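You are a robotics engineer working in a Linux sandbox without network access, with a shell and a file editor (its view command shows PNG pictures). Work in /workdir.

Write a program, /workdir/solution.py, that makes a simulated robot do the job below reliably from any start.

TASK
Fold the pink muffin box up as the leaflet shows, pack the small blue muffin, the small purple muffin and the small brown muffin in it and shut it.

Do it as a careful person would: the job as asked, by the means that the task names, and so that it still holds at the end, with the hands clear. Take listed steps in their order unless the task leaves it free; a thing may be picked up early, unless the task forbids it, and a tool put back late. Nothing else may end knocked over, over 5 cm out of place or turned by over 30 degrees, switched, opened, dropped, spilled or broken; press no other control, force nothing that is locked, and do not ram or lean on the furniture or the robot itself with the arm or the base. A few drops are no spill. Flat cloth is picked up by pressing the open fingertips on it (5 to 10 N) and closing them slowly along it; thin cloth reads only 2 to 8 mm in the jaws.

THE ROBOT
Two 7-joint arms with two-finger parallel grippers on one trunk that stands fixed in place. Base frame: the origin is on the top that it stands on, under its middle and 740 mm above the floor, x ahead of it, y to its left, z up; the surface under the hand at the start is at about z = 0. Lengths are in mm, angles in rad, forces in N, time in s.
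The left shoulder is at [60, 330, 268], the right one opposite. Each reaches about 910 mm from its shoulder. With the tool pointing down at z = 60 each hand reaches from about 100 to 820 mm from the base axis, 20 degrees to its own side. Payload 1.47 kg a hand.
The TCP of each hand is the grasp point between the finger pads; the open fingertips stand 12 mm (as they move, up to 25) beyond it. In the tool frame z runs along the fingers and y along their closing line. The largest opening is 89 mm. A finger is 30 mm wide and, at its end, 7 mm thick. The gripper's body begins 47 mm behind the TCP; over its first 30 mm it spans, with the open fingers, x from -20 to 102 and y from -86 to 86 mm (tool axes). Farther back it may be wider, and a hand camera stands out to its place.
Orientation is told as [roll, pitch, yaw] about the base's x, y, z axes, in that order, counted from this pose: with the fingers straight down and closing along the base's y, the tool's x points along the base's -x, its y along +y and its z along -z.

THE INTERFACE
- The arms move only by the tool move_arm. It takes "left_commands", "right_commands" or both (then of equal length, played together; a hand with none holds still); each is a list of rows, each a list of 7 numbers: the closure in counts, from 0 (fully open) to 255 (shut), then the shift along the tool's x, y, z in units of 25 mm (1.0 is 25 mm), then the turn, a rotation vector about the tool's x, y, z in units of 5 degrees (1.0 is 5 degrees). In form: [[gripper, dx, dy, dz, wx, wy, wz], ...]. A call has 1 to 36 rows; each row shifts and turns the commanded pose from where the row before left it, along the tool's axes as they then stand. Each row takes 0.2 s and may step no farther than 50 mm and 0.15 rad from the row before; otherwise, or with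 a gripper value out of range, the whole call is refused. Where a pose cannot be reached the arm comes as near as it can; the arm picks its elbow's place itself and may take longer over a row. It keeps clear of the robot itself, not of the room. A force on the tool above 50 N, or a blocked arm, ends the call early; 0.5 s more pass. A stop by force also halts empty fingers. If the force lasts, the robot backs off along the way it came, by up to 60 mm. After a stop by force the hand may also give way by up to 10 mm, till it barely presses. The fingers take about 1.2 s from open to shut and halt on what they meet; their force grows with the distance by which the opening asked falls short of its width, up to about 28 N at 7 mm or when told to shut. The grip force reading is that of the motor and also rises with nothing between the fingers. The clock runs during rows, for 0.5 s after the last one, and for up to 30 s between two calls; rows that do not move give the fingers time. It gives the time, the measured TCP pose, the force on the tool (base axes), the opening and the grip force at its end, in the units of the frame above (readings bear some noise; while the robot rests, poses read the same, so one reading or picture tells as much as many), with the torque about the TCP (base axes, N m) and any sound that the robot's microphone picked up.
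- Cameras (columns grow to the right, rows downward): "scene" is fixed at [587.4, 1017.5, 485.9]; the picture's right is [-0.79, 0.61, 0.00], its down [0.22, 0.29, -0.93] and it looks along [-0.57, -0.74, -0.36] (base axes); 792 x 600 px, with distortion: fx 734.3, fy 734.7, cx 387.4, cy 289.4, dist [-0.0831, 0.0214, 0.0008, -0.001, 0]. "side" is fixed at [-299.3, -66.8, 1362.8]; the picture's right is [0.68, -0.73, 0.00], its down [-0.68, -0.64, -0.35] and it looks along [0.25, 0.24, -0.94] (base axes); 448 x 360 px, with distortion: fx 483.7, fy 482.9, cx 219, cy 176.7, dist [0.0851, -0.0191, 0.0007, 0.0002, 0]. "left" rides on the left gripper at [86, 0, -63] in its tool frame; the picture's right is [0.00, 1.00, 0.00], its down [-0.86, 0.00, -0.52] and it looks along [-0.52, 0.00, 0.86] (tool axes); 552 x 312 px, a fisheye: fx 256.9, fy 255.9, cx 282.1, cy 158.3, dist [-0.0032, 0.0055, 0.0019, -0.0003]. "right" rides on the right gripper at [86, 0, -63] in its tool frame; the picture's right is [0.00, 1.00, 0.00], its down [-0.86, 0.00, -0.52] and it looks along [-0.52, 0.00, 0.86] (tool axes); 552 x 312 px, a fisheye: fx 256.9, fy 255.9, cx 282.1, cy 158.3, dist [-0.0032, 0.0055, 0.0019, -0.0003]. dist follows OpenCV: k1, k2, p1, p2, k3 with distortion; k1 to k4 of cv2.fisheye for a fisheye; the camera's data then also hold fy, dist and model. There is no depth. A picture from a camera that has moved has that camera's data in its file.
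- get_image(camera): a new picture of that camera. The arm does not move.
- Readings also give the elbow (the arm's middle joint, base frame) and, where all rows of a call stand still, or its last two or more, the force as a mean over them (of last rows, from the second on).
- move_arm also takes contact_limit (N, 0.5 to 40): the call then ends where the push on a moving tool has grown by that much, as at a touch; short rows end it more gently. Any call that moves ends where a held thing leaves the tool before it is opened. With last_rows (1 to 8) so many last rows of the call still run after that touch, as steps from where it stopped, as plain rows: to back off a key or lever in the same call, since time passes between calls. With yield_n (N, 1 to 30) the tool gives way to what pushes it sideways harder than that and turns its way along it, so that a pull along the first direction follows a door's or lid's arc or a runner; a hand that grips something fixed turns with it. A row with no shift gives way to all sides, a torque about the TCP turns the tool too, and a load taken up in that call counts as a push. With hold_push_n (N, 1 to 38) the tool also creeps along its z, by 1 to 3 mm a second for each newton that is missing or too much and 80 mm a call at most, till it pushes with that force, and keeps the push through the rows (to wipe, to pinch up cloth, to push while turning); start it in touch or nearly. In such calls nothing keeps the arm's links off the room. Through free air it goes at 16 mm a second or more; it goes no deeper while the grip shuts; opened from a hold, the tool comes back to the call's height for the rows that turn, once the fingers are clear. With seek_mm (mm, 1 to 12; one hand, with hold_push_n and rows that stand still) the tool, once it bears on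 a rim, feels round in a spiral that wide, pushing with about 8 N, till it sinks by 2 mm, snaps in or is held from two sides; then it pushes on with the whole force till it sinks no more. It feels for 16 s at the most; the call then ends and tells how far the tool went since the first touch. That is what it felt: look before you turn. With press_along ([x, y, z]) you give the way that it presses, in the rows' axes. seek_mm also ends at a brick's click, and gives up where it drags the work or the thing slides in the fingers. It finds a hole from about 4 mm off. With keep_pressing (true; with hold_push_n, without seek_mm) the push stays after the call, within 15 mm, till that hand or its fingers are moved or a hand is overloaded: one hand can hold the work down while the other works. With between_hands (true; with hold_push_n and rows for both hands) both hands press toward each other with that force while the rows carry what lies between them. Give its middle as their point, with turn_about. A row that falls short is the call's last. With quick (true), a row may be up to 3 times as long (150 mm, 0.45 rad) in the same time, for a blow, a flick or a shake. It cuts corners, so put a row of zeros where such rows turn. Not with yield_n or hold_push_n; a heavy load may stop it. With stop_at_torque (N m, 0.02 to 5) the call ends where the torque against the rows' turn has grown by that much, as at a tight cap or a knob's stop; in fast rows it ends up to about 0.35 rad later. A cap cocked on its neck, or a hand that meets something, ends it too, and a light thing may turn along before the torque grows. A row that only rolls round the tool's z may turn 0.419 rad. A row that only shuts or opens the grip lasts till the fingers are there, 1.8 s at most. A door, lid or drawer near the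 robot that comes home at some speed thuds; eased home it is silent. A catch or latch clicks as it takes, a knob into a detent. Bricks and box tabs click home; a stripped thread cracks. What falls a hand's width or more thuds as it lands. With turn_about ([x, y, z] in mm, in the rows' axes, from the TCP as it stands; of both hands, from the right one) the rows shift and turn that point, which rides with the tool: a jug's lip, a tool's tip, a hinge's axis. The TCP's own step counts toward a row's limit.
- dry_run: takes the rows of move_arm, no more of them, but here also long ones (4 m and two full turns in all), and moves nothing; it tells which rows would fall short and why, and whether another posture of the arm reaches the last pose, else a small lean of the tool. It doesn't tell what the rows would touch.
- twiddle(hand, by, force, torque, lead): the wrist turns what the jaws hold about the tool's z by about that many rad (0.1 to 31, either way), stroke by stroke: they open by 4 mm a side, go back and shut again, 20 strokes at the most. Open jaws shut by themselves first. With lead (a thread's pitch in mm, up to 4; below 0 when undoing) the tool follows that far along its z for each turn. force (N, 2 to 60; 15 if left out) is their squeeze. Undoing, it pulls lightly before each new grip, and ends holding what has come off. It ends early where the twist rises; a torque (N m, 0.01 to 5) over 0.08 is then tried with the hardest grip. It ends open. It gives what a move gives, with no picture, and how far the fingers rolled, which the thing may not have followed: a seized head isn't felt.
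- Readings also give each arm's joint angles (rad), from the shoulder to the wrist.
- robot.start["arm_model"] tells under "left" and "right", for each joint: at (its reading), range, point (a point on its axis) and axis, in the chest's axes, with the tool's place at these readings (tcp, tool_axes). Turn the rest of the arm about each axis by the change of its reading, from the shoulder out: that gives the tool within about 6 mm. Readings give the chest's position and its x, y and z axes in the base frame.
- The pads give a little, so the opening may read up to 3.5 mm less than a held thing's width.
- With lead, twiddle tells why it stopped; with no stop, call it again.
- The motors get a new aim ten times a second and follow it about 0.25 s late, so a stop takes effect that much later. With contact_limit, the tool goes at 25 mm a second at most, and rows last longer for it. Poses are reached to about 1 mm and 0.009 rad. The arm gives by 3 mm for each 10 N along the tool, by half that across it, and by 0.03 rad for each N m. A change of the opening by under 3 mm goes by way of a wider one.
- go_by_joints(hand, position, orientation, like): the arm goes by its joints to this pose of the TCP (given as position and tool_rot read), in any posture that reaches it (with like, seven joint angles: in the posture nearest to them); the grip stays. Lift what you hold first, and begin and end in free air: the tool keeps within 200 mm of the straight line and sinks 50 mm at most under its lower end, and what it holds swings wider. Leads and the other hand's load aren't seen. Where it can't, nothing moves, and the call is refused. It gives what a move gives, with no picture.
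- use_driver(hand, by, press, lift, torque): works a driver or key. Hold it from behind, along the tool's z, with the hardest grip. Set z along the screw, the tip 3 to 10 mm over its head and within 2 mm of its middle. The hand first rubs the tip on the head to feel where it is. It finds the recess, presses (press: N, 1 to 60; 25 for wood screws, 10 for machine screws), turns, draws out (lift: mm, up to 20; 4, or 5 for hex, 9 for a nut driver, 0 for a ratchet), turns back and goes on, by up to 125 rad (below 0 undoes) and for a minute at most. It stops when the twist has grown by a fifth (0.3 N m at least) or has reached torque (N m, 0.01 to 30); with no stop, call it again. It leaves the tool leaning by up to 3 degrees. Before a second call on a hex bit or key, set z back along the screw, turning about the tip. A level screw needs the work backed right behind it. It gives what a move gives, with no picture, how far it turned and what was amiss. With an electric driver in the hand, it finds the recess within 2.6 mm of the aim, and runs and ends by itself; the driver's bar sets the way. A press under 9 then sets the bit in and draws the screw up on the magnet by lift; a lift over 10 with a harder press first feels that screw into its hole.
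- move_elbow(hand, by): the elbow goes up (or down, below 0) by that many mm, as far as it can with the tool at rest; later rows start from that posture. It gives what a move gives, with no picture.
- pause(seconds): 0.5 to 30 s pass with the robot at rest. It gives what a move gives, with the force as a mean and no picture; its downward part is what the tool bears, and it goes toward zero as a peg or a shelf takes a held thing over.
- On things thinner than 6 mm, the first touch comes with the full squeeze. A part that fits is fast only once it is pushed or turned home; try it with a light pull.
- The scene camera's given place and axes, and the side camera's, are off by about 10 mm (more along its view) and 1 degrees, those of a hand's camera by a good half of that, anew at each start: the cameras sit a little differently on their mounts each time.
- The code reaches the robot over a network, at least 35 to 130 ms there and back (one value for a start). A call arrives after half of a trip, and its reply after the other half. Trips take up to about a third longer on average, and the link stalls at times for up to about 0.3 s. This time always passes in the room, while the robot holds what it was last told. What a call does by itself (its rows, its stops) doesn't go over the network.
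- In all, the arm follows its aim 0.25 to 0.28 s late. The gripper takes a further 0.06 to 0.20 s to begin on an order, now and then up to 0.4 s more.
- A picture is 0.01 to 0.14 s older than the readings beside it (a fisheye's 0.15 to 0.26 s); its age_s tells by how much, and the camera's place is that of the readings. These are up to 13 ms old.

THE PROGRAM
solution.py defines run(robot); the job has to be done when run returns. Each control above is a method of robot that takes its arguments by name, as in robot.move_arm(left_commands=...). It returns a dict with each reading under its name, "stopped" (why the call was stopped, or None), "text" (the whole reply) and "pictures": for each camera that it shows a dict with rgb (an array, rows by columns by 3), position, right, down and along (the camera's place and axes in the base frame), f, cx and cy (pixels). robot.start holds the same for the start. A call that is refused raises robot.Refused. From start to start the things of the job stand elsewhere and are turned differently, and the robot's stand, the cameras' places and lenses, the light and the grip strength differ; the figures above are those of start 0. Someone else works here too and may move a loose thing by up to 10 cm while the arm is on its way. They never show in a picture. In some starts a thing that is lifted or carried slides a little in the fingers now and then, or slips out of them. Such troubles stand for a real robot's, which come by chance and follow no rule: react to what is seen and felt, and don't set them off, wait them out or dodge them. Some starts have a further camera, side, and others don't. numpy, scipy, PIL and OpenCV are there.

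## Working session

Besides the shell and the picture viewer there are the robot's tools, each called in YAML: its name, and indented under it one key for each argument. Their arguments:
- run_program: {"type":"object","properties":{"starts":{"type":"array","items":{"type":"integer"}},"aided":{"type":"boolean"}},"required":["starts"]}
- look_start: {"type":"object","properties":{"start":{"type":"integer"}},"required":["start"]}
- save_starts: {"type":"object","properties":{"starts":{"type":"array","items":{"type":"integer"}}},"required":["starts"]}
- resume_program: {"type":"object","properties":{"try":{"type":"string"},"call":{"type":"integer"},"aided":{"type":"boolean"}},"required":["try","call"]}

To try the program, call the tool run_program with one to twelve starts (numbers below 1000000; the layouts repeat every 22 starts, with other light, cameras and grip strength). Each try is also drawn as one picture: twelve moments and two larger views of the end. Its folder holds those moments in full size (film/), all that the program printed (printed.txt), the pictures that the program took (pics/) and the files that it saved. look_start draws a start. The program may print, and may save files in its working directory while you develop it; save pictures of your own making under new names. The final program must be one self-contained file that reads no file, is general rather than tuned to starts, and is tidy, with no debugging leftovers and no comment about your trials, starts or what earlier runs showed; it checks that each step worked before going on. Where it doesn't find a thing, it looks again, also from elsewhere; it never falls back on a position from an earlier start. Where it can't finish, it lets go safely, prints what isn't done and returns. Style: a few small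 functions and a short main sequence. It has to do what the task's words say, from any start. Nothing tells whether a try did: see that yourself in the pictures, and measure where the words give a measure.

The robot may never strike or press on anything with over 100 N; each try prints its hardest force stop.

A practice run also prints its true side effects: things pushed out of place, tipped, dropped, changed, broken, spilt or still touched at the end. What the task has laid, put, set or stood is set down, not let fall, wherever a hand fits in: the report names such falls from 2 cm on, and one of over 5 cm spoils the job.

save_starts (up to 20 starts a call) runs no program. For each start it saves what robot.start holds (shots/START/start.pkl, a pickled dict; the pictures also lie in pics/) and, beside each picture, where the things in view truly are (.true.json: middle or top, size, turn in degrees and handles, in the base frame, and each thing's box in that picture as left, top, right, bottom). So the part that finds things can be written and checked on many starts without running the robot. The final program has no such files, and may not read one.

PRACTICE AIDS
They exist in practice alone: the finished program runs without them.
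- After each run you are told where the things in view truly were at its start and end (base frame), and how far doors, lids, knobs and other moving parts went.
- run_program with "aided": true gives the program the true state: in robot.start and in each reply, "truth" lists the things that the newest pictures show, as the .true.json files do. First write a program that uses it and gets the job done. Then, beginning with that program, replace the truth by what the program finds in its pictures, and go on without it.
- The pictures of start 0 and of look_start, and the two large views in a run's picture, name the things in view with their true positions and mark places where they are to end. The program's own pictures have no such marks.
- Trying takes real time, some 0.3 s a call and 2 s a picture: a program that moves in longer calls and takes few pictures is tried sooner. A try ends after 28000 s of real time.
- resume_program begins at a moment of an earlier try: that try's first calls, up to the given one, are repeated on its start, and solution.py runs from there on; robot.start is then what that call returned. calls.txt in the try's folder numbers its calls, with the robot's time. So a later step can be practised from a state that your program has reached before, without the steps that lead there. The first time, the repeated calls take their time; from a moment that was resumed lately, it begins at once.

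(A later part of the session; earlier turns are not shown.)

```bash
cd /workdir; ls; ls sol dev v; wc -l sol/*.py dev/*.py solution.py; nproc
```

```text
__pycache__
dev
pics
runs
shots
sol
solution.py
start0
v
dev:
chk
clear.py
e1.py
e10.py
e11.py
e12.py
e13.py
e14.py
e15.py
e16.py
e17.py
e18.py
e19.py
e2.py
e20.py
e21.py
e22.py
e3.py
e4.py
e5.py
e6.py
e7.py
e8.py
e9.py
f1.py
f2.py
fake.py
hook.py
lg
lib0.py
lib1.py
mk
pre.py
rr

sol:
a_motion.py
c_fold.py

v:
a.png
cam.py
gripper.png
kin.py
leaflet.png
m.png
mont.py
scenes.png
sides.png
   224 sol/a_motion.py
   301 sol/c_fold.py
    34 dev/clear.py
    13 dev/e1.py
    30 dev/e10.py
    31 dev/e11.py
    33 dev/e12.py
    25 dev/e13.py
    18 dev/e14.py
    27 dev/e15.py
    25 dev/e16.py
    32 dev/e17.py
    21 dev/e18.py
    13 dev/e19.py
    22 dev/e2.py
    31 dev/e20.py
    20 dev/e21.py
    62 dev/e22.py
    24 dev/e3.py
    25 dev/e4.py
    27 dev/e5.py
    15 dev/e6.py
     8 dev/e7.py
    24 dev/e8.py
    39 dev/e9.py
    63 dev/f1.py
    17 dev/f2.py
    58 dev/fake.py
   135 dev/hook.py
   166 dev/lib0.py
   106 dev/lib1.py
    60 dev/pre.py
   783 solution.py
  2512 total
2
```

```bash
cd /workdir; cat sol/a_motion.py
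```

```text
"""Folds the pink muffin box, packs the three muffins in it and shuts it.

Lengths are in mm, angles in degrees, forces in N.
A hand's pose is an array: x, y, z of the TCP, yaw, lean toward x, lean toward y, opening.
The box's frame lies in the middle of its floor; v runs to the front wall and u across.
"""
import re

import cv2
import numpy as np
from scipy.optimize import least_squares
from scipy.spatial.transform import Rotation

UP = np.array([0.0, 0.0, 1.0])
TOOL_DOWN = np.diag([-1.0, 1.0, -1.0])
WIDEST = 88.9
SHOULDERS = {"left": np.array([60, 330, 268]), "right": np.array([60, -330, 268])}


class Trouble(Exception):
    """A step did not work."""


# ---------------------------------------------------------------- geometry

def unit(angle):
    return np.array([np.cos(np.radians(angle)), np.sin(np.radians(angle))])


def normal(vector):
    return vector / np.linalg.norm(vector)


def turned(*vector):
    return Rotation.from_rotvec(vector, degrees=True).as_matrix()


def tool_axes(pose):
    return turned(-pose[5], pose[4], 0) @ turned(0, 0, pose[3]) @ TOOL_DOWN


def tip_reach(opening):
    """How far the fingertips stand beyond the TCP."""
    return np.sqrt(55 ** 2 - (opening / 2 - 9) ** 2) - 29.7


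def fingertips(pose):
    return pose[:3] + tool_axes(pose)[:, 2] * tip_reach(pose[6])


def shifted(pose, by, opening=None):
    return np.r_[pose[:3] + by, pose[3:6], pose[6] if opening is None else opening]


def read_pose(reply, name, yaw_near):
    axes = Rotation.from_euler("xyz", reply[name + "_tool_rot"]).as_matrix()
    slant = np.hypot(*axes[:2, 2])
    lean = axes[:2, 2] * np.degrees(np.arctan2(slant, axes[2, 2])) / max(slant, 1e-9)
    spin = turned(lean[1], -lean[0], 0) @ axes
    yaw = np.degrees(np.arctan2(spin[1, 0], spin[0, 0]))
    yaw += 360 * round((yaw_near - yaw) / 360)
    return np.r_[reply[name + "_position"], yaw, lean, np.clip(reply[name + "_grip_width"], 0, WIDEST)]


class Frame:
    """A place on the table. The yaws of hands count from hand_yaw."""

    def __init__(self, x, y, yaw=0.0, hand_yaw=None):
        self.origin, self.yaw, self.axes = np.array([x, y, 0.0]), yaw, turned(0, 0, yaw)
        self.hand_yaw = yaw if hand_yaw is None else hand_yaw

    def way(self, u, v, z=0):
        return self.axes @ np.array([u, v, z], float)

    def point(self, u, v, z=0):
        return self.origin + self.way(u, v, z)

    def local(self, point):
        return self.axes.T @ (point - self.origin)

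    def part(self, u, v, turn=0):
        return Frame(*self.point(u, v)[:2], self.yaw + turn, self.hand_yaw)

    def pose(self, u, v, z, yaw, lean=(0, 0), opening=0, edge=0):
        """The pose with the fingertips at (u, v, z); edge picks a point along their closing line, toward +u."""
        pose = np.r_[0, 0, 0, self.hand_yaw + yaw, self.way(*lean)[:2], opening]
        axes = tool_axes(pose)
        across = edge * np.sign(axes[:, 1] @ self.axes[:, 0])
        pose[:3] = self.point(u, v, z) - axes @ [0, across, tip_reach(opening)]
        return pose


BASE = Frame(0, 0)


# ------------------------------------------------------------------ motion

def trace(start, goals, step, turn):
    path = []
    for goal in goals:
        change = goal - start
        count = np.ceil(max(np.linalg.norm(change[:3]) / step, np.linalg.norm(change[3:6]) / turn, 1))
        path += [start + change * (i + 1) / count for i in range(int(count))]
        start = goal
    return path


def rows_along(start, path):
    rows = []
    for pose in path:
        back = tool_axes(start).T
        spin = Rotation.from_matrix(back @ tool_axes(pose)).as_rotvec(degrees=True)
        closure = np.clip(255 * (1 - pose[6] / WIDEST), 0, 255)
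        rows.append(np.r_[closure, back @ (pose[:3] - start[:3]) / 25, spin / 5].tolist())
        start = pose
    return rows


class Hand:
    """One arm. aim is the pose that it is told to hold, pose the one that it reads."""

    def __init__(self, robot, name):
        self.robot, self.name = robot, name
        x, y, _ = robot.start[name + "_position"] - SHOULDERS[name]
        roll = 180 + np.degrees(robot.start[name + "_joint angles"][6])
        self.read(robot.start, np.degrees(np.arctan2(y, x)) + (roll if name == "left" else -roll))
        self.aim, self.unsure = self.pose, True

    def read(self, reply, yaw_near):
        self.reply = reply
        self.pose = read_pose(reply, self.name, yaw_near)
        self.force = np.array(reply.get(self.name + "_mean force", reply[self.name + "_wrist_force"]))

    def give(self, force):
        """How far the TCP yields to a force; each joint is a spring (N mm per rad)."""
        tcp, shoulder, elbow = self.pose[:3], SHOULDERS[self.name], np.array(self.reply[self.name + "_elbow"])
        level = normal(np.cross(UP, tcp - shoulder))
        wrist = tcp + np.cross(level, 76 * tool_axes(self.pose)[:, 2]) - 247 * tool_axes(self.pose)[:, 2]
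        joints = ((shoulder, UP, 1.5e6), (shoulder, level, 1.5e6), (shoulder, elbow - shoulder, 1e6),
                  (elbow, level, 1e6), (wrist, wrist - elbow, 1e6), (wrist, level, 0.8e6))
        levers = np.array([np.cross(normal(axis), tcp - point) / np.sqrt(spring) for point, axis, spring in joints])
        return levers.T @ levers @ force + 0.04 * force

    def play(self, path, options):
        """Run one call and keep track of the aim. Returns the number of rows that ran."""
        reply = self.robot.move_arm(**{self.name + "_commands": rows_along(self.aim, path)}, **options)
        row = re.search(r"row (\d+)", reply["stopped"] or "")
        count = min(int(row.group(1)), len(path)) if row else len(path)
        self.aim = path[count - 1].copy()
        self.read(reply, self.aim[3])
        if reply["stopped"] or "hold_push_n" in options:
            self.aim[:3] = self.pose[:3] - self.give(self.force)
            if reply["stopped"]:
                self.aim[3:6] = self.pose[3:6]
            self.unsure = True
        elif np.linalg.norm(self.force) < 2:
            self.aim[:6] += (self.pose - self.aim)[:6] * (0.9 if self.unsure else 0.5)
            self.unsure = False
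        return count

    def move(self, *goals, step=45, turn=8, rest=0, **options):
        """Go through the poses. Returns whether a contact_limit ended the move."""
        path = trace(self.aim, goals, step, turn) + [goals[-1]] * rest
        while path:
            path = path[self.play(path[:36], options):]
            stopped = self.reply["stopped"] or ""
            if "as much as was asked" in stopped:
                return True
            if stopped and "left the tool" not in stopped:
                raise Trouble(f"the {self.name} hand was {stopped}")
            if "out of reach" in self.reply["text"] and np.linalg.norm((self.pose - self.aim)[:3]) > 8:
                raise Trouble(f"the {self.name} hand cannot reach its place")
            if stopped:
                path = trace(self.aim, path or goals[-1:], step, turn)
        return False

    def fly(self, *goals):
        """Go fast through free air."""
        self.move(*goals, step=75, turn=15, rest=1, quick=True)

    def swing_to(self, goal):
        """Go round the arm's own base, at a distance from it."""
        base = SHOULDERS[self.name][:2]
        ends = [pose[:2] - base for pose in (self.aim, goal)]
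        radii, bearings = np.linalg.norm(ends, axis=1), [np.degrees(np.arctan2(y, x)) for x, y in ends]
        count = int(abs(bearings[1] - bearings[0]) / 12) + 1
        path = np.linspace(self.aim, goal, count + 1)
        for pose, radius, bearing in zip(path, np.linspace(*radii, count + 1), np.linspace(*bearings, count + 1)):
            pose[:2] = base + radius * unit(bearing)
        self.move(*path[1:], step=48, turn=8)

    def feel(self, *goals, limit=3, step=2.5):
        return self.move(*goals, step=step, contact_limit=limit)

    def press(self, way, force):
        """From a touch, lean on the work with this force. Returns whether it bears it."""
        self.move(shifted(self.aim, self.give(force * way + self.force) + 0.5 * way), step=3, rest=1)
        return -self.force @ way > 0.3 * force

    def push(self, way, force, *goals, step=40, rest=3, **options):
        along = tool_axes(self.aim).T @ normal(way)
        self.move(*(goals or [self.aim]), step=step, rest=rest, hold_push_n=force,
                  press_along=along.tolist(), **options)

    def rise(self, height=100):
        """Lift the fingertips straight up to this height."""
        gain = max(height - fingertips(self.pose)[2], 10)
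        self.move(shifted(self.aim, 10 * UP), shifted(self.aim, gain * UP), step=25)

    def touch_down(self, frame, u, v, yaw, lean=(0, 0), opening=0, z=3):
        """Come down on a face that lies at this height."""
        low = z + 14 * np.sin(np.radians(np.hypot(*lean)))
        self.move(*[frame.pose(u, v, height, yaw, lean, opening) for height in (100, low + 4)])
        if not self.feel(frame.pose(u, v, low - 6, yaw, lean, opening), step=1.2):
            raise Trouble(f"the {self.name} hand found nothing to rest on")

    def hold_down(self, frame, u, v, yaw, force, brace=(0, 0), **place):
        """Press the work on the table until this hand moves again, braced against a push to come."""
        self.touch_down(frame, u, v, yaw, **place)
        self.press(-UP, force)
        self.push(-UP, force, shifted(self.aim, frame.way(*brace)), step=2, keep_pressing=True)
        if self.force[2] < 0.5 * force:
            raise Trouble(f"the {self.name} hand does not bear on the box")
```

```bash
cd /workdir; cat sol/c_fold.py
```

```text
# ----------------------------------------------------------------- folding
# A crease is a Frame on the fold line whose u points out along the flat panel.

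def lift_panel(hand, crease, length, yaw):
    """Push on a flat panel's edge with the fingers' narrow side, so that friction carries it up.

    The first pass only gives the edge some height; the second has a safe hold and stays on it.
    Returns the crease where it was felt.
    """
    def at(u, z, lean=0):
        return crease.pose(u + 15, 0, z, yaw, (lean, 0))

    def arc(angle):
        out, up = unit(angle)
        return crease.way(out, 0, up) * (length - 1)

    def swing(first, last, force, slope):
        touched = hand.feel(shifted(hand.aim, crease.way(-24, 0)), limit=3.5, step=1.2)
        if not touched or not (hand.press(crease.way(-1, 0), force) or first > 1):
            return None
        error = crease.local(fingertips(hand.pose))[0] - 15 - length * unit(first)[0]
        angles = np.linspace(first, last, int((last - first) / 3) + 1)[1:]
        hand.push(-arc(slope), force, *[shifted(hand.aim, arc(a) - arc(first)) for a in angles], rest=1)
        return crease.part(error, 0) if np.linalg.norm(hand.force) > 2 else None

    def come_back():
        height = fingertips(hand.pose)[2] + 3
        hand.move(at(length + 10, height), at(length + 10, 8), at(length + 8, 3.5), step=14, rest=1)

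    hand.move(at(length + 9, 95), at(length + 9, 10), at(length + 9, 4))
    for _ in range(4):
        hand.move(at(length + 8, 1), rest=1)
        hand.move(at(length + 7, 0.5), rest=1)
        felt = swing(1, 42, 11, 12)
        come_back()
        felt = felt and swing(17, 50, 7, 0)
        if felt:
            hand.move(shifted(at(0.25 * length, 0.7 * length, 10), felt.origin - crease.origin), step=5)
            return felt
    raise Trouble("a panel did not come up with the finger")


def fold_panel(hand, crease, length, yaw, turn, top):
    """Raise a panel and bend it far over, for it springs back by half."""
    def at(angle):
        out, up = unit(angle)
        lean = np.interp(angle, (60, 150), (10, 22))
        radius = length - np.interp(angle, (100, 140), (13, 9))
        above = 1.5 + 12 * max(0, -unit(angle + lean)[1])
        return crease.pose(radius * out + above * up, 0, 1.5 + radius * up - above * out, turn, (lean, 0), edge=-6)

    crease = lift_panel(hand, crease, length, yaw)
    hand.move(crease.pose(length + 20, 0, 0.75 * length, yaw, (5, 0)), step=15)
    hand.fly(crease.pose(length + 16, 0, 0.5 * length, turn, (5, 0)))
    hand.move(crease.pose(length + 6, 0, 8, turn, (10, 0), edge=-6),
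              *[at(a) for a in np.linspace(25, top, 18)], step=10, rest=2)
    if hand.force[2] < 1.5:
        raise Trouble("a panel is not under the finger")
    for _ in range(7):
        short = (at(top) - hand.pose)[:3]
        if short[2] > -1.5:
            break
        room = (42 - np.linalg.norm(hand.force)) / 4
        back = [shifted(hand.aim, -6 * normal(short))] if room < 1 else []
        hand.move(*back, shifted(hand.aim, normal(short) * min(np.linalg.norm(short), 4, room)), step=4, rest=1)
    hand.move(*[at(a) for a in np.arange(top - 12, 69, -14)], shifted(at(70), crease.way(22, 0)), step=16)
    hand.move(crease.pose(length - 5, 0, 110, turn))
    return crease


def fold_beside(left, right, box, side, u, v, length, top):
    """Fold a panel at the box's far (1) or near (-1) side: the left hand holds, the right one folds."""
    yaw, lean = 90 * (1 - side), (-22 * side, 0)
    left.fly(box.pose(-15 * side, v + 27, 130, yaw, lean))
    left.hold_down(box, -7 * side, v + 27, yaw, 29, brace=(4 * side, 0), lean=lean)
    right.fly(box.pose(side * (u + length - 15), v - 75, 110, -90 + 45 * side),
              box.pose(side * (u + length + 24), v - 25, 100, -yaw))
    fold_panel(right, box.part(side * u, v - 25, yaw), length, -yaw, -90, top)
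    left.rise()
    left.fly(shifted(left.aim, box.way(0, 130, 60)))


def fold_ear(hand, box, side, end, yaw, lean=0):
    """Sweep an ear round with one finger, then pinch it against its side wall."""
    def at(angle, room=0):
        along, across = unit(angle)
        offset = 1.5 + room + 6.5 * abs(along) + 15 * abs(across)
        pad = 83 - 35 * across + offset * along
        opening = max(np.interp(angle, (20, 70, 100, 170), (70, 100, 100, 78)) - pad, 0)
        tilt = np.interp(angle, (-40, 70), (lean, 0))
        v = 78 + 35 * along + offset * across
        return box.pose(side * (pad + opening / 2), end * v, 12, yaw, (tilt, 0), opening)

    hand.move(shifted(at(-55, 7), 85 * UP), at(-55, 7))
    hand.move(*[at(a) for a in np.linspace(-50, 170, 23)], step=10, rest=4)
    if hand.pose[6] < 7:
        raise Trouble("an ear is not between the fingers")
    free = box.pose(side * 50, end * 42, 12, yaw, opening=76)
    hand.move(free, step=3, rest=2)
    hand.move(shifted(free, 85 * UP))


def fold_back_ears(left, right, box):
    left.fly(box.pose(0, 160, 110, 90))
    left.hold_down(box, 0, 160, 90, 15)
    right.fly(box.pose(0, -110, 110, -90))
    fold_ear(right, box, -1, -1, -90, lean=12)
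    fold_ear(right, box, 1, -1, -90)
    left.rise()


def fold_front_ears(left, right, box):
    right.fly(box.pose(30, -150, 110, -270))
    right.hold_down(box, 30, -150, -270, 15)
    left.fly(box.pose(100, 110, 110, 90))
    fold_ear(left, box, 1, 1, 90)
    fold_ear(left, box, -1, 1, 90)
    right.rise()


def pull_front_wall_up(hand, crease):
    """Take the inner wall, which stands up from the flat front wall, and lift the front wall by it."""
    def at(angle, opening=0, depth=26):
        lean = min(angle, 20)
        u, z = 58 * unit(angle) + depth * unit(90 + lean)
        return crease.pose(u, 0, z + 1.5, 180, (-lean, 0), opening)

    hand.move(at(0, 44, 90), at(0, 44))
    hand.move(at(0), rest=4)
    if not 0.5 < hand.pose[6] < 8:
        raise Trouble("the inner wall is not between the fingers")
    hand.move(*map(at, range(5, 71, 5)), rest=1)
    hand.move(at(70, 40), rest=2)
    hand.move(shifted(at(70, 70), crease.way(30, 0, 35)))


def roll_inner_wall(hand, crease):
    """Stand the front wall up with one finger and curl the inner wall over the ears with the other."""
    def jaw(u, z, opening, lean):
        return crease.pose(u, 0, z, 180, (lean, 0), opening, edge=opening / 2)

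    def curl(angle, lean):
        inward, down = unit(angle)
        opening = (2.5 + 35 * inward + 1.5 * down) / unit(lean)[0]
        return jaw(2.5, 59.5 - 35 * down + 1.5 * inward - opening * unit(lean)[1], opening, lean)

    hand.move(jaw(72, 100, 76, 30), jaw(72, 18, 76, 30))
    hand.move(*[jaw(3 + 44 * unit(a)[0], 44 * unit(a)[1] - 1, 72, np.interp(a, (35, 90), (30, 45)))
                for a in range(30, 91, 6)], rest=1)
    hand.move(curl(-25, 45), step=4, rest=2)
    hand.move(curl(0, 33), curl(20, 22), curl(40, 10), step=4, turn=3, rest=2)
    hand.move(curl(55, 3), curl(70, 0), curl(82, 0), step=2, turn=3, rest=2)
    hand.move(shifted(jaw(1.5, 20, 9, 0), 0, opening=0), rest=4)
    if hand.pose[6] > 14:
        raise Trouble("the inner wall did not go down")


def lock_tabs(left, right, crease):
    """The left hand keeps the double wall loosely shut while the right one presses its top flat."""
    box = crease.part(-81.5, 0, -90)
    u = -crease.local(left.pose[:3])[1]
    left.move(shifted(left.aim, 0, opening=16), rest=2)
    left.move(box.pose(u, 75.5, 16, 180, (20, 0), opening=15), step=3, turn=4)
    right.rise()
    right.fly(box.pose(-20, -70, 125, -225), box.pose(-40, -70, 125, -160), box.pose(-70, -70, 125, -90))
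    right.move(box.pose(-85, 20, 110, -90, (-25, 0)))
    right.touch_down(box, u - 65, 78, -90, (-25, 0), z=56)
    for force in (15, 25, 37):
        right.push(-UP, force, rest=5, keep_pressing=True)
    left.move(box.pose(u, 78.3, 16, 180, (20, 0)), rest=4)
    left.robot.picture('scene', 'tabs')
    right.move(box.pose(u - 75, 78, 100, -90, (-25, 0)), box.pose(-85, 20, 110, -90, (-25, 0)),
               box.pose(0, -100, 130, -90))
    left.move(shifted(left.aim, 0, opening=30), rest=3)
    left.move(box.pose(u + 25, 78, 100, 180, (20, 0), 30))


def fold_front(left, right, box):
    left.fly(box.pose(0, 211, 110, 90))
    right.fly(box.pose(10, -65, 110, -270, (0, -18)))
    right.hold_down(box, 0, -58, -270, 29, brace=(0, 4), lean=(0, -18))
    crease = fold_panel(left, box.part(0, 139, 90), 50.5, 90, 180, 170).part(-57.5, 0)
    if VARIANT['pull']:
        pull_front_wall_up(left, crease)
    else:
        left.fly(crease.pose(83, 0, 100, 90))
        lift_panel(left, crease, 60, 90)
        left.move(crease.pose(80, 0, 60, 90), crease.pose(80, 0, 110, 90))
        left.fly(crease.pose(60, 0, 110, 180))
    roll_inner_wall(left, crease.part(0, -15))
    lock_tabs(left, right, crease)


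def carry(hand, box, goal):
    """Slide the box to goal by its far wall."""
    hand.fly(box.pose(78, 0, 110, 90, opening=50))
    hand.move(box.pose(78, 0, 22, 90, opening=50))
    hand.move(box.pose(76.5, 0, 22, 90), step=3, rest=5)
    if not 0.5 < hand.pose[6] < 14:
        raise Trouble("no wall of the box is between the fingers")
    hand.move(goal.pose(76.5, 0, 22, 90), step=14, turn=2, rest=2)
    hand.move(shifted(hand.aim, 0, opening=30), rest=3)
    hand.rise()


def fold_flap(left, right, box):
    left.fly(box.pose(0, -190, 120, 270, (0, 20)))
    left.hold_down(box, 0, -200, 270, 29, brace=(0, -4), lean=(0, 20))
    right.fly(box.pose(0, -357, 110, -270))
    fold_panel(right, box.part(0, -287, -90), 46, -270, -180, 174)
    left.rise()


# ----------------------------------------------------------------- the lid

def behind_lid(box, angle):
    """The right hand's pose on the lid's outside: up to 90 degrees the back wall rises, then the lid bends."""
    back, up = unit(angle)
    height, radius = (1.5, np.interp(angle, (4, 25), (218, 185))) if angle < 90 else (52.5, np.interp(angle, (110, 150), (134, 112)))
    lean = np.interp(angle, (30, 80, 170), (20, 10, 20))
    above = 1.5 + 12 * max(0, -unit(angle + lean)[1])
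    hinge = box.part(0, -82, -90)
    return hinge.pose(radius * back + above * up, 0, height + radius * up - above * back, -180, (lean, 0), edge=-6)


def sweep_lid(right, box, first, last):
    angles = np.linspace(first, last, int(abs(last - first) / 5) + 2)
    right.move(*[behind_lid(box, a) for a in angles], step=18, rest=1)


def raise_back_wall(left, right, box):
    """Lift the lid by its flap, then get behind it and stand the back wall up."""
    def at(angle, opening=0, away=0):
        back, up = unit(angle)
        height = 14 + away
        return box.pose(0, -82 - 204 * back + height * up, 1.5 + 204 * up + height * back, -180, (0, angle), opening)

    left.fly(box.pose(0, 30, 120, 270, (0, 20)))
    left.hold_down(box, 0, 25, 270, 15, lean=(0, 20))
    right.fly(at(0, 40, 80))
    right.move(at(0, 40))
    right.move(at(0), rest=4)
    if not 0.5 < right.pose[6] < 8:
        raise Trouble("the lid's flap is not between the fingers")
    right.move(*map(at, range(4, 41, 4)), rest=1)
    right.move(at(40, 36), rest=3)
    right.move(box.pose(0, -290, 165, -180), shifted(behind_lid(box, 4), box.way(0, -15, 100)), behind_lid(box, 4))
    sweep_lid(right, box, 4, 112)
    sweep_lid(right, box, 112, 40)
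    right.move(shifted(right.aim, box.way(0, -40, 0)))
    left.rise()


def shut_lid(left, right, box):
    """The right hand brings the lid over; the left one stops the box from sliding, then tucks the flap in."""
    def before(v, z):
        return box.part(0, 0, 90).pose(v, 0, z, 180, (30, 0), edge=-6)

    left.fly(before(95, 110))
    left.move(before(90, 50), before(85, 44), step=20)
    right.fly(shifted(behind_lid(box, 35), box.way(0, -40, 0)))
    sweep_lid(right, box, 35, 140)
    sweep_lid(right, box, 140, 160)
    left.move(before(88, 50), before(88, 66), before(67, 66), step=4, rest=1)
    sweep_lid(right, box, 160, 167)
    left.move(before(95, 68), step=6)
    right.feel(*[behind_lid(box, a) for a in (172, 176, 181.5)], limit=12, step=3)
    right.move(right.aim, rest=2)
    right.move(behind_lid(box, 174), step=2, rest=1)
    left.move(before(130, 150))
    right.rise(150)


# ------------------------------------------------------------- the muffins

def over_muffin(place, z, opening):
    """Near its own base the left hand leans outward, so that the arm need not fold up."""
    x, y = place[:2] - SHOULDERS["left"][:2]
    bearing = np.degrees(np.arctan2(y, x))
    lean = np.degrees(np.arcsin(np.clip((225 - np.hypot(x, y)) / 270, 0, 0.5)))
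    yaw = bearing + 180 if lean > 5 else max(bearing + 180, 160)
    return BASE.pose(*place[:2], z, yaw, lean * unit(yaw - 180), opening)


def pick_muffin(left, place):
    left.move(over_muffin(place, 60, 82), over_muffin(place, 16, 82), step=20)
    left.move(over_muffin(place, 16, 46), rest=4)
    if not 47 < left.pose[6] < 60:
        raise Trouble("no muffin is between the fingers")
    left.move(shifted(left.aim, 85 * UP), step=20)


def set_muffin(left, box, u, v, yaw):
    lean = np.hypot(*left.aim[4:6]) * unit(yaw - 180)
    left.swing_to(box.pose(u, v, 105, yaw, lean, 46))
    left.move(box.pose(u, v, 22, yaw, lean, 46), step=15)
    left.feel(box.pose(u, v, 11, yaw, lean, 46), limit=2.5, step=1.5)
    left.move(shifted(left.aim, 0, opening=61), rest=3)
    left.rise(110)
```

```bash
cd /workdir; cat dev/pre.py dev/f1.py dev/hook.py dev/mk dev/chk
```

```text
def view_pose(hand, box, v=-60):
    x, y, _ = box.point(0, v)
    if hand.name == 'left': return BASE.pose(max(x + 85, 235), y, 215, 180)
    return BASE.pose(max(x + 45, 235), y, 205, 0, (30, 0))
def see(hand, box, v=-60, tag=''):
    hand.fly(view_pose(hand, box, v))
    hand.robot.picture(hand.name, tag); return true_box(hand.robot)
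def push_leaflet(left, right, robot):
    left.rise(290); right.rise(290)
    if left.aim[1] > 500: left.swing_to(BASE.pose(100, 720, 290, 270))
    y0 = right.aim[1]
    right.move(BASE.pose(300, y0, 290, 0)); robot.picture('right', 'leaflet')
    right.move(BASE.pose(280, y0, 290, 0, (25, 0))); robot.picture('right', 'first')
    t = robot.T['box leaflet']; x, y = t['centre'][:2]
    leaflet = Frame(x, y, t['yaw'] + 90)
    if y < 0: right.fly(BASE.pose(400, -540, 290, -45)); left.swing_to(BASE.pose(320, 100, 290, 0))
    hand = right if y > 0 else left
    hand.move(BASE.pose(x - 140, y, 290, 0, opening=80), BASE.pose(x - 140, y, 20, 0, opening=80))
    hand.move(BASE.pose(502, y, 20, 0, opening=80), step=18)
    hand.move(BASE.pose(400, y, 110, 0, opening=80))
    return leaflet
def slide_blank(left, right, robot, goal):
    box = true_box(robot)
    hand = right if box.origin[1] > -20 else left
    for k in range(8):
        box = see(hand, box, tag='drag')
        way = goal.origin - box.origin
        if np.linalg.norm(way) < 25: break
        along = box.axes.T @ normal(way)
        u, v, _ = -35 * along
        u = max(u, (165 - box.point(0, v)[0]) / box.axes[0, 0])
        stroke = min(1.15 * np.linalg.norm(way), (112 - u) / 0.35, 230)
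        yaw = (np.degrees(np.arctan2(along[1], along[0])) + 90) % 180 - 90
        yaw += 180 * (hand is left and yaw < 30) - 180 * (hand is right and yaw > 30)
        hand.touch_down(box, u, v, yaw, opening=70)
        start = hand.pose[:2]
        end = start + normal(way)[:2] * stroke
        for _ in range(5):
            hand.move(shifted(hand.aim, -2.2 * UP))
            if not hand.feel(np.r_[end, hand.aim[2:]], limit=14, step=5):
                break
        box = Frame(*(box.origin[:2] + 0.85 * (hand.pose[:2] - start)), box.yaw)
        hand.move(shifted(hand.aim, 20 * UP), step=10)
    return box
def restore(left, right, robot, box, leaflet, pushed, home):
    front = min(leaflet.point(-96, v)[0] for v in (-210, 210))
    left.fly(box.pose(99, 0, 110, 0, opening=70))
    left.move(box.pose(99, 0, 26, 0, opening=70))
    way = box.origin[0] + 99 - front
    left.move(BASE.pose(front + 5, box.origin[1] + np.clip(home - box.origin[1], -0.35 * way, 0.35 * way), 26, 0, opening=70), step=14, turn=2)
    left.move(shifted(left.aim, [10, 0, 0]), shifted(left.aim, [10, 0, 90]))
    see(left, true_box(robot), 0, 'pushed')
    hand = left if leaflet.origin[1] > 0 else right
    if hand is right: left.fly(BASE.pose(330, 330, 300, 180))
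    hook = lambda f, u, z: f.pose(u, 0, z, 0, (-30, 0), 70)
    hand.fly(BASE.pose(480, pushed.origin[1], 300, 0, opening=70)); robot.picture(hand.name, 'leaflet2')
    hand.move(hook(pushed, 96, 290), hook(pushed, 102, 243), step=30)
    hand.move(hook(leaflet, 97, 243), step=14, turn=2)
    hand.move(hook(leaflet, 110, 245), hook(leaflet, 110, 300))
VARIANT = dict(pull=True, lid_only=False)
def main(robot):
    left, right = Hand(robot, 'left'), Hand(robot, 'right')
    A = robot.T['box leaflet']['centre'][1] > 0
    key = int(robot.T['B']['centre'][0])
    VARIANT.update({194: {}, 152: dict(pull=False), 126: dict(lid_only=True), 74: dict(pull=False), 170: dict(lid_only=True)}.get(key, {})); log(VARIANT)
    work = Frame(335, -10 if A else -135)
    second, third = (Frame(335, 228), Frame(335, 228)) if A else (Frame(335, 0), Frame(400, 0)); home = true_box(robot).origin[1]
    def park():
        right.fly(BASE.pose(430, work.origin[1] - (242 if A else 300), 105, np.clip(right.aim[3], -200, -45)))
    def look(v, tag):
        if right.aim[0] < 330: right.fly(BASE.pose(340, right.aim[1] - 50, 120, right.aim[3]))
        park(); return see(left, true_box(robot), v, tag)
    def stage(v, tag, job, tries=2):
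        for k in range(tries):
            box = look(v, tag)
            try: job(box); return True
            except Trouble as e:
                log('TROUBLE', tag, e); robot.picture('scene', 'trouble')
                for h in (right, left):
                    h.move(shifted(h.aim, 0, opening=min(h.pose[6] + 20, 80) if h.pose[6] > 1.5 else 0), rest=2); h.rise(130)
                left.fly(shifted(left.aim, [0, 130, 40]))
    def moved(box, goal):
        carry(left, box, goal)
        if os.environ.get('FAKE'): robot.r.box = list(goal.origin[:2])
    leaflet = push_leaflet(left, right, robot)
    pushed = Frame(604, leaflet.origin[1])
    if os.environ.get('FAKE'): robot.r.box = list(work.origin[:2])
    box = slide_blank(left, right, robot, work)
    if A: right.fly(BASE.pose(400, -150, 130, -20)); park(); left.swing_to(BASE.pose(420, 100, 215, 180))
    else: park()
    left.fly(box.pose(0, 130, 215, 270)); robot.picture('left', 'cal')
    left.fly(box.pose(-10, -45, 215, 90)); robot.picture('left', 'cal')
    stage(-60, 'flat', lambda b: fold_beside(left, right, b, 1, 76.5, 20, 51, 164))
    stage(-40, 'far side', lambda b: moved(b, work))
    stage(-40, 'carried', lambda b: fold_beside(left, right, b, -1, 76.5, 20, 51, 164))
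    if not VARIANT['lid_only']:
        stage(-20, 'near side', lambda b: (fold_back_ears(left, right, b), fold_front_ears(left, right, b)), 1)
        stage(0, 'ears', lambda b: fold_front(left, right, b), 1)
        robot.picture('scene', 'front')
        if robot.angle('front wall') < 80: look(0, 'unlocked'); raise Trouble('NOT LOCKED')
    stage(0, 'front', lambda b: moved(b, second))
    stage(-120, 'carried', lambda b: fold_beside(left, right, b, 1, 72, -190, 43.5, 174))
    if not A: stage(-120, 'far wing', lambda b: moved(b, third))
    stage(-120, 'far wing', lambda b: fold_beside(left, right, b, -1, 72, -185, 43.5, 174))
    stage(-120, 'near wing', lambda b: fold_flap(left, right, b))
    stage(-120, 'flap', lambda b: raise_back_wall(left, right, b))
    look(40, 'back wall')
    muffins = sorted((np.array(t['centre']) for n, t in robot.T.items() if n.startswith('small')), key=lambda p: np.hypot(p[0] - 60, p[1] - 330))
    left.swing_to(BASE.pose(400, np.mean(muffins, 0)[1], 215, 180)); robot.picture('left', 'muffins')
    for place, spot in zip(muffins, ((32, 22, 180), (-32, 22, 180), (0, -33, 90))):
        try:
            left.swing_to(over_muffin(place, 120, 82)); robot.picture('left', 'muffin')
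            place = min((np.array(t['centre']) for n, t in robot.T.items() if n.startswith('small')), key=lambda p: np.linalg.norm(p - place))
            pick_muffin(left, place)
            set_muffin(left, true_box(robot), *spot)
        except Trouble as e:
            log('TROUBLE', e); robot.picture('scene', 'trouble'); left.move(shifted(left.aim, 0, opening=80), rest=3); left.rise(130)
    stage(40, 'packed', lambda b: shut_lid(left, right, b), 1)
    robot.picture('scene', 'shut')
    box = look(0, 'shut')
    restore(left, right, robot, box, leaflet, pushed, home)
    robot.picture('scene', 'end')

# ================= dev instrumentation =================
import pickle, sys, os
np.set_printoptions(precision=1, suppress=True, linewidth=200)
Rot = Rotation; tipz = tip_reach; HANDS = ('left', 'right')
LOG = open('log.txt', 'w'); REC = open('rec.pkl', 'wb'); PICS = open('pics.pkl', 'wb')
def log(*a): print(*a, file=LOG, flush=True)
SHORT = {'back wall':'BW','front wall':'FW','inner wall':'IW','wall top':'WT','left back ear':'LBE','left front ear':'LFE','left side':'LS','right back ear':'RBE','right front ear':'RFE','right side':'RS','lid':'LID','lid flap':'FL','left lid wing':'LW','right lid wing':'RW'}
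def truth(r): return {t['name'].replace('pink muffin box', 'B').strip(): t for t in r.get('truth', [])}
def rpy2R(r): return Rot.from_euler('xyz', r).as_matrix() @ TOOL_DOWN
def R2rpy(R): return Rot.from_matrix(R @ TOOL_DOWN).as_euler('xyz')
class Spy:
    Refused = None
    def __init__(s, robot):
        s.r = robot; s.start = s.last = robot.start; s.n = 0; s.Refused = robot.Refused; s.seen = {}; s.T = truth(s.last); s.check = True; s.clicked = False
        m = robot.start.get('arm_model') or pickle.load(open('/workdir/shots/0/start.pkl', 'rb'))['arm_model']
        s.arms = {h: Arm(h, m[h]) for h in HANDS}
    def state(s, r):
        T = truth(r); s.T.update(T); b = T.get('B'); S = {}
        if b: S['B'] = '(%.0f,%.0f y%.1f%s)' % (*b['centre'][:2], b['yaw'] % 360 - 180, ' t%.0f' % b['tilt'] if b['tilt'] > 1 else '')
        for n, t in sorted(T.items()):
            if 'now' in t: S[SHORT.get(n[2:], n)] = '%.0f' % (t['now'] if abs(t['now']) > 1.5 else 0); s.seen.setdefault(SHORT.get(n[2:], n), '0')
            elif 'small' in n: S[n.split()[1][:2]] = '(%.0f,%.0f,%.0f%s)' % (*t['centre'], ' t%.0f' % t['tilt'] if t['tilt'] > 4 else '')
            elif 'leaflet' in n: S['leaf'] = '(%.0f,%.0f y%.0f%s)' % (*t['centre'][:2], t['yaw'], ' t%.0f' % t['tilt'] if t['tilt'] > 1 else '')
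        out = ' '.join(k + v for k, v in S.items() if s.seen.get(k) != v); s.seen.update(S); return out
    def tag(s):
        f = sys._getframe(2)
        while f and (f.f_code.co_name in ('play', 'move', 'feel', 'push', 'press', 'move_arm', 'get_image', 'done', 'move_both', 'picture', 'fly')): f = f.f_back
        return f.f_code.co_name
    def done(s, r, what):
        s.n += 1; s.last = r if 'left_position' in r else s.last
        pickle.dump((s.n, {k: v for k, v in r.items() if k != 'pictures'}), REC); REC.flush()
        st = (r.get('stopped') or '').replace('the force on the tool changed by as much as was asked', 'TOUCH').replace('stopped in ', '').split('; the comm')[0].replace(' (right hand)', '').replace(' (left hand)', '').replace('the held thing left the tool', 'LEFT')
        s.clicked |= 'click' in r.get('text', '')
        extra = ' '.join(l for l in r.get('text', '').split('\n') if 'sound' in l or 'short by' in l or 'hear' in l or 'leant' in l or 'click' in l or 'thud' in l)
        log(' '.join(('#%d %s %s %s | %s %s' % (s.n, s.tag(), what, st, s.state(r), extra)).split()))
        return r
    def move_arm(s, **kw):
        P = {}
        for h in HANDS:
            if kw.get(h + '_commands'):
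                p, R = np.array(s.last[h + '_position']), rpy2R(s.last[h + '_tool_rot']); P[h] = []
                for r in kw[h + '_commands']:
                    p = p + R @ (np.array(r[1:4]) * 25); R = R @ Rot.from_rotvec(np.radians(r[4:]) * 5).as_matrix(); P[h].append((p, R, WIDEST * (1 - r[0] / 255)))
        if s.check:
            g = path_gap(s, P)
            if g[0] < 20: log('  GAP %.0f' % g[0], g[1], g[2], 'row', g[3])
        r = s.r.move_arm(**kw); what = ''
        for h in P:
            q = read_pose(r, h, 0); F = np.array(r.get(h + '_mean force', r[h + '_wrist_force']))
            what += '%s%s w%.0f%s ' % (h[0].upper(), fingertips(q).round(1), q[6], ' F%s' % F.round().astype(int) if np.linalg.norm(F) > 1.7 else '')
        return s.done(r, what)
    def get_image(s, camera): return s.done(s.r.get_image(camera=camera), 'pic ' + camera)
    def picture(s, camera, tag):
        r = s.get_image(camera); p = dict(r['pictures'].get(camera, {}))
        if p:
            p['rgb'] = cv2.imencode('.png', np.ascontiguousarray(p['rgb']))[1]
            pickle.dump(dict(n=s.n, camera=camera, tag=tag, pic=p, T=dict(s.T), read={k: v for k, v in s.last.items() if k not in ('pictures', 'truth', 'arm_model')}), PICS); PICS.flush()
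        return r
    def angle(s, name): return s.T.get('B ' + name, {}).get('now', 90)
    def pause(s, seconds): return s.done(s.r.pause(seconds=seconds), 'pause')
def true_box(robot):
    b = robot.T['B']; return Frame(*b['centre'][:2], b['yaw'] % 360 - 180)
def run(robot):
    spy = Spy(robot)
    try: main(spy)
    except Trouble as e:
        log('TROUBLE', e); spy.picture('scene', 'trouble')
    log('END', spy.last.get('clock'))
def rodr(a, t):
    K = np.array([[0, -a[2], a[1]], [a[2], 0, -a[0]], [-a[1], a[0], 0]]); return np.eye(3) + np.sin(t) * K + (1 - np.cos(t)) * K @ K
class Arm:
    def __init__(s, h, m):
        CH = np.array([0, 0, 267.8]); s.h = h
        s.at = np.array(m['at']); s.rng = np.array(m['range']); s.pt = np.array(m['point']) + CH
        s.ax = np.array(m['axis']); s.ax /= np.linalg.norm(s.ax, axis=1)[:, None]
        s.tcp = np.array(m['tcp']) + CH; s.R = Rot.from_matrix(np.array(m['tool_axes']).T).as_matrix()
    def fk(s, q):
        R = np.eye(3); t = np.zeros(3); P = []; A = []
        for i in range(7):
            P.append(R @ s.pt[i] + t); A.append(R @ s.ax[i])
            Q = rodr(s.ax[i], q[i] - s.at[i]); t = R @ (s.pt[i] - Q @ s.pt[i]) + t; R = R @ Q
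        return R @ s.tcp + t, R @ s.R, np.array(P), np.array(A)
    def ik(s, q, p, R, it=60, q0=None, k=0.0):
        q = np.array(q, float)
        for _ in range(it):
            pp, RR, P, A = s.fk(q)
            e = np.r_[(p - pp) / 300, Rot.from_matrix(R @ RR.T).as_rotvec()]
            J = np.vstack([np.cross(A, pp - P).T / 300, A.T])
            Ji = J.T @ np.linalg.inv(J @ J.T + 1e-5 * np.eye(6))
            d = Ji @ e
            if q0 is not None: d = d + k * (np.eye(7) - Ji @ J) @ (q0 - q)
            n = np.abs(d).max(); q += d * min(1, 0.15 / max(n, 1e-9))
            if n < 1e-4: break
        return q
    def posture(s, p, R):
        d = p - 150 * R[:, 2] - s.pt[0]; az = np.arctan2(d[1], d[0]); yaw = np.arctan2(-R[1, 0], -R[0, 0])
        sg = s.ax[0][2] > 0
        q7 = (np.pi + (az - yaw) * (1 if sg else -1) + np.pi) % (2 * np.pi) - np.pi
        q0 = np.array([az if sg else -az, 0, 0, 2.3, 0, 0.8, q7])
        return s.ik(q0, p, R, q0=q0, k=0.3)
from scipy.spatial.distance import cdist
def _box(x0,x1,y0,y1,z0,z1,s=16):
    g=[np.linspace(a,b,max(2,int(np.ceil((b-a)/s))+1)) for a,b in ((x0,x1),(y0,y1),(z0,z1))]
    P=np.stack(np.meshgrid(*g,indexing='ij'),-1); m=np.zeros(P.shape[:3],bool)
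    m[[0,-1]]=True; m[:,[0,-1]]=True; m[:,:,[0,-1]]=True
    return P[m]
_FIX=np.vstack([_box(-26,26,-51,51,-95,-47),_box(-35,35,-46,46,-150,-95),_box(-50,-30,-18,18,-115,-70),_box(73,110,-14,14,-104,-67),_box(35,75,-5,5,-125,-100),_box(-10,10,38,52,-175,-157)])
def cloud(p,R,w,P=None):
    "spheres (x,y,z,r) of a hand and, with the joints' points P, of its arm"
    F=[]; w=max(w,0)
    for s in (1,-1):
        F+=[_box(-15,15,w/2,w/2+7,tipz(w)-12,tipz(w))*[1,s,1],_box(-15,15,w/2,w/2+15,tipz(w)-50,tipz(w)-12)*[1,s,1],_box(-10,10,40,52+34*(w/89)**0.6,-95,-55)*[1,s,1]]
    H=np.vstack([_FIX]+F); S=[np.c_[H@R.T+p,np.zeros(len(H))]]
    S.append(np.array([[*(p+R[:,2]*z),40] for z in (-165,-190,-215,-245)]))
    if P is not None:
        side=normal(np.cross(UP,P[3]-P[1]) if abs(P[3]-P[1])[:2].max()>40 else np.cross(UP,P[5]-P[1]))*75
        for a,c,r in ((P[1]-side,P[1]+side,48),(P[5],p-R[:,2]*247,50),(P[3],P[5],58),(P[1],P[2],62),(P[1]*[1,1,0],P[1],55)):
            S.append(np.array([[*(a+(c-a)*t),r] for t in np.linspace(0,1,8)]))
    return np.vstack(S)
def gap(A,B):
    D=cdist(A[:,:3],B[:,:3])-A[:,3:]-B[:,3]
    i,j=np.unravel_index(D.argmin(),D.shape); return D[i,j],A[i],B[j]
def path_gap(b,poses):
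    q={h:np.array(b.last[h+'_joint angles']) for h in HANDS}; best=(1e9,); n=max(map(len,poses.values())); C={}
    for i in sorted({*range(0,n,2),n-1}):
        for h in HANDS:
            if h in poses:
                p,R,w=poses[h][i]; q[h]=b.arms[h].ik(q[h],p,R,it=12)
            elif h in C: continue
            else: p,R,w=np.array(b.last[h+'_position']),rpy2R(b.last[h+'_tool_rot']),b.last[h+'_grip_width']
            C[h]=cloud(p,R,w,b.arms[h].fk(q[h])[2])
        g=gap(C['left'],C['right'])
        if g[0]<best[0]: best=(*g,i)
    return best
#!/bin/bash
cd /workdir; cat sol/*.py dev/hook.py dev/pre.py dev/$1.py > solution.py; python3 -m py_compile solution.py
#!/bin/bash
cd /workdir; for s in "$@"; do echo "== $s"; python3 dev/fake.py $s 2>&1 | grep -v -E "GAP (1[7-9]|20)|joint4': (0|-1|-2|-3|-4)\}|joint7': -[0-8]\}|wall': (0|-1)\}"| cut -c1-170 | tail -30; done
```

```bash
cd /workdir; dev/mk f1
```

```text
(no output)
```

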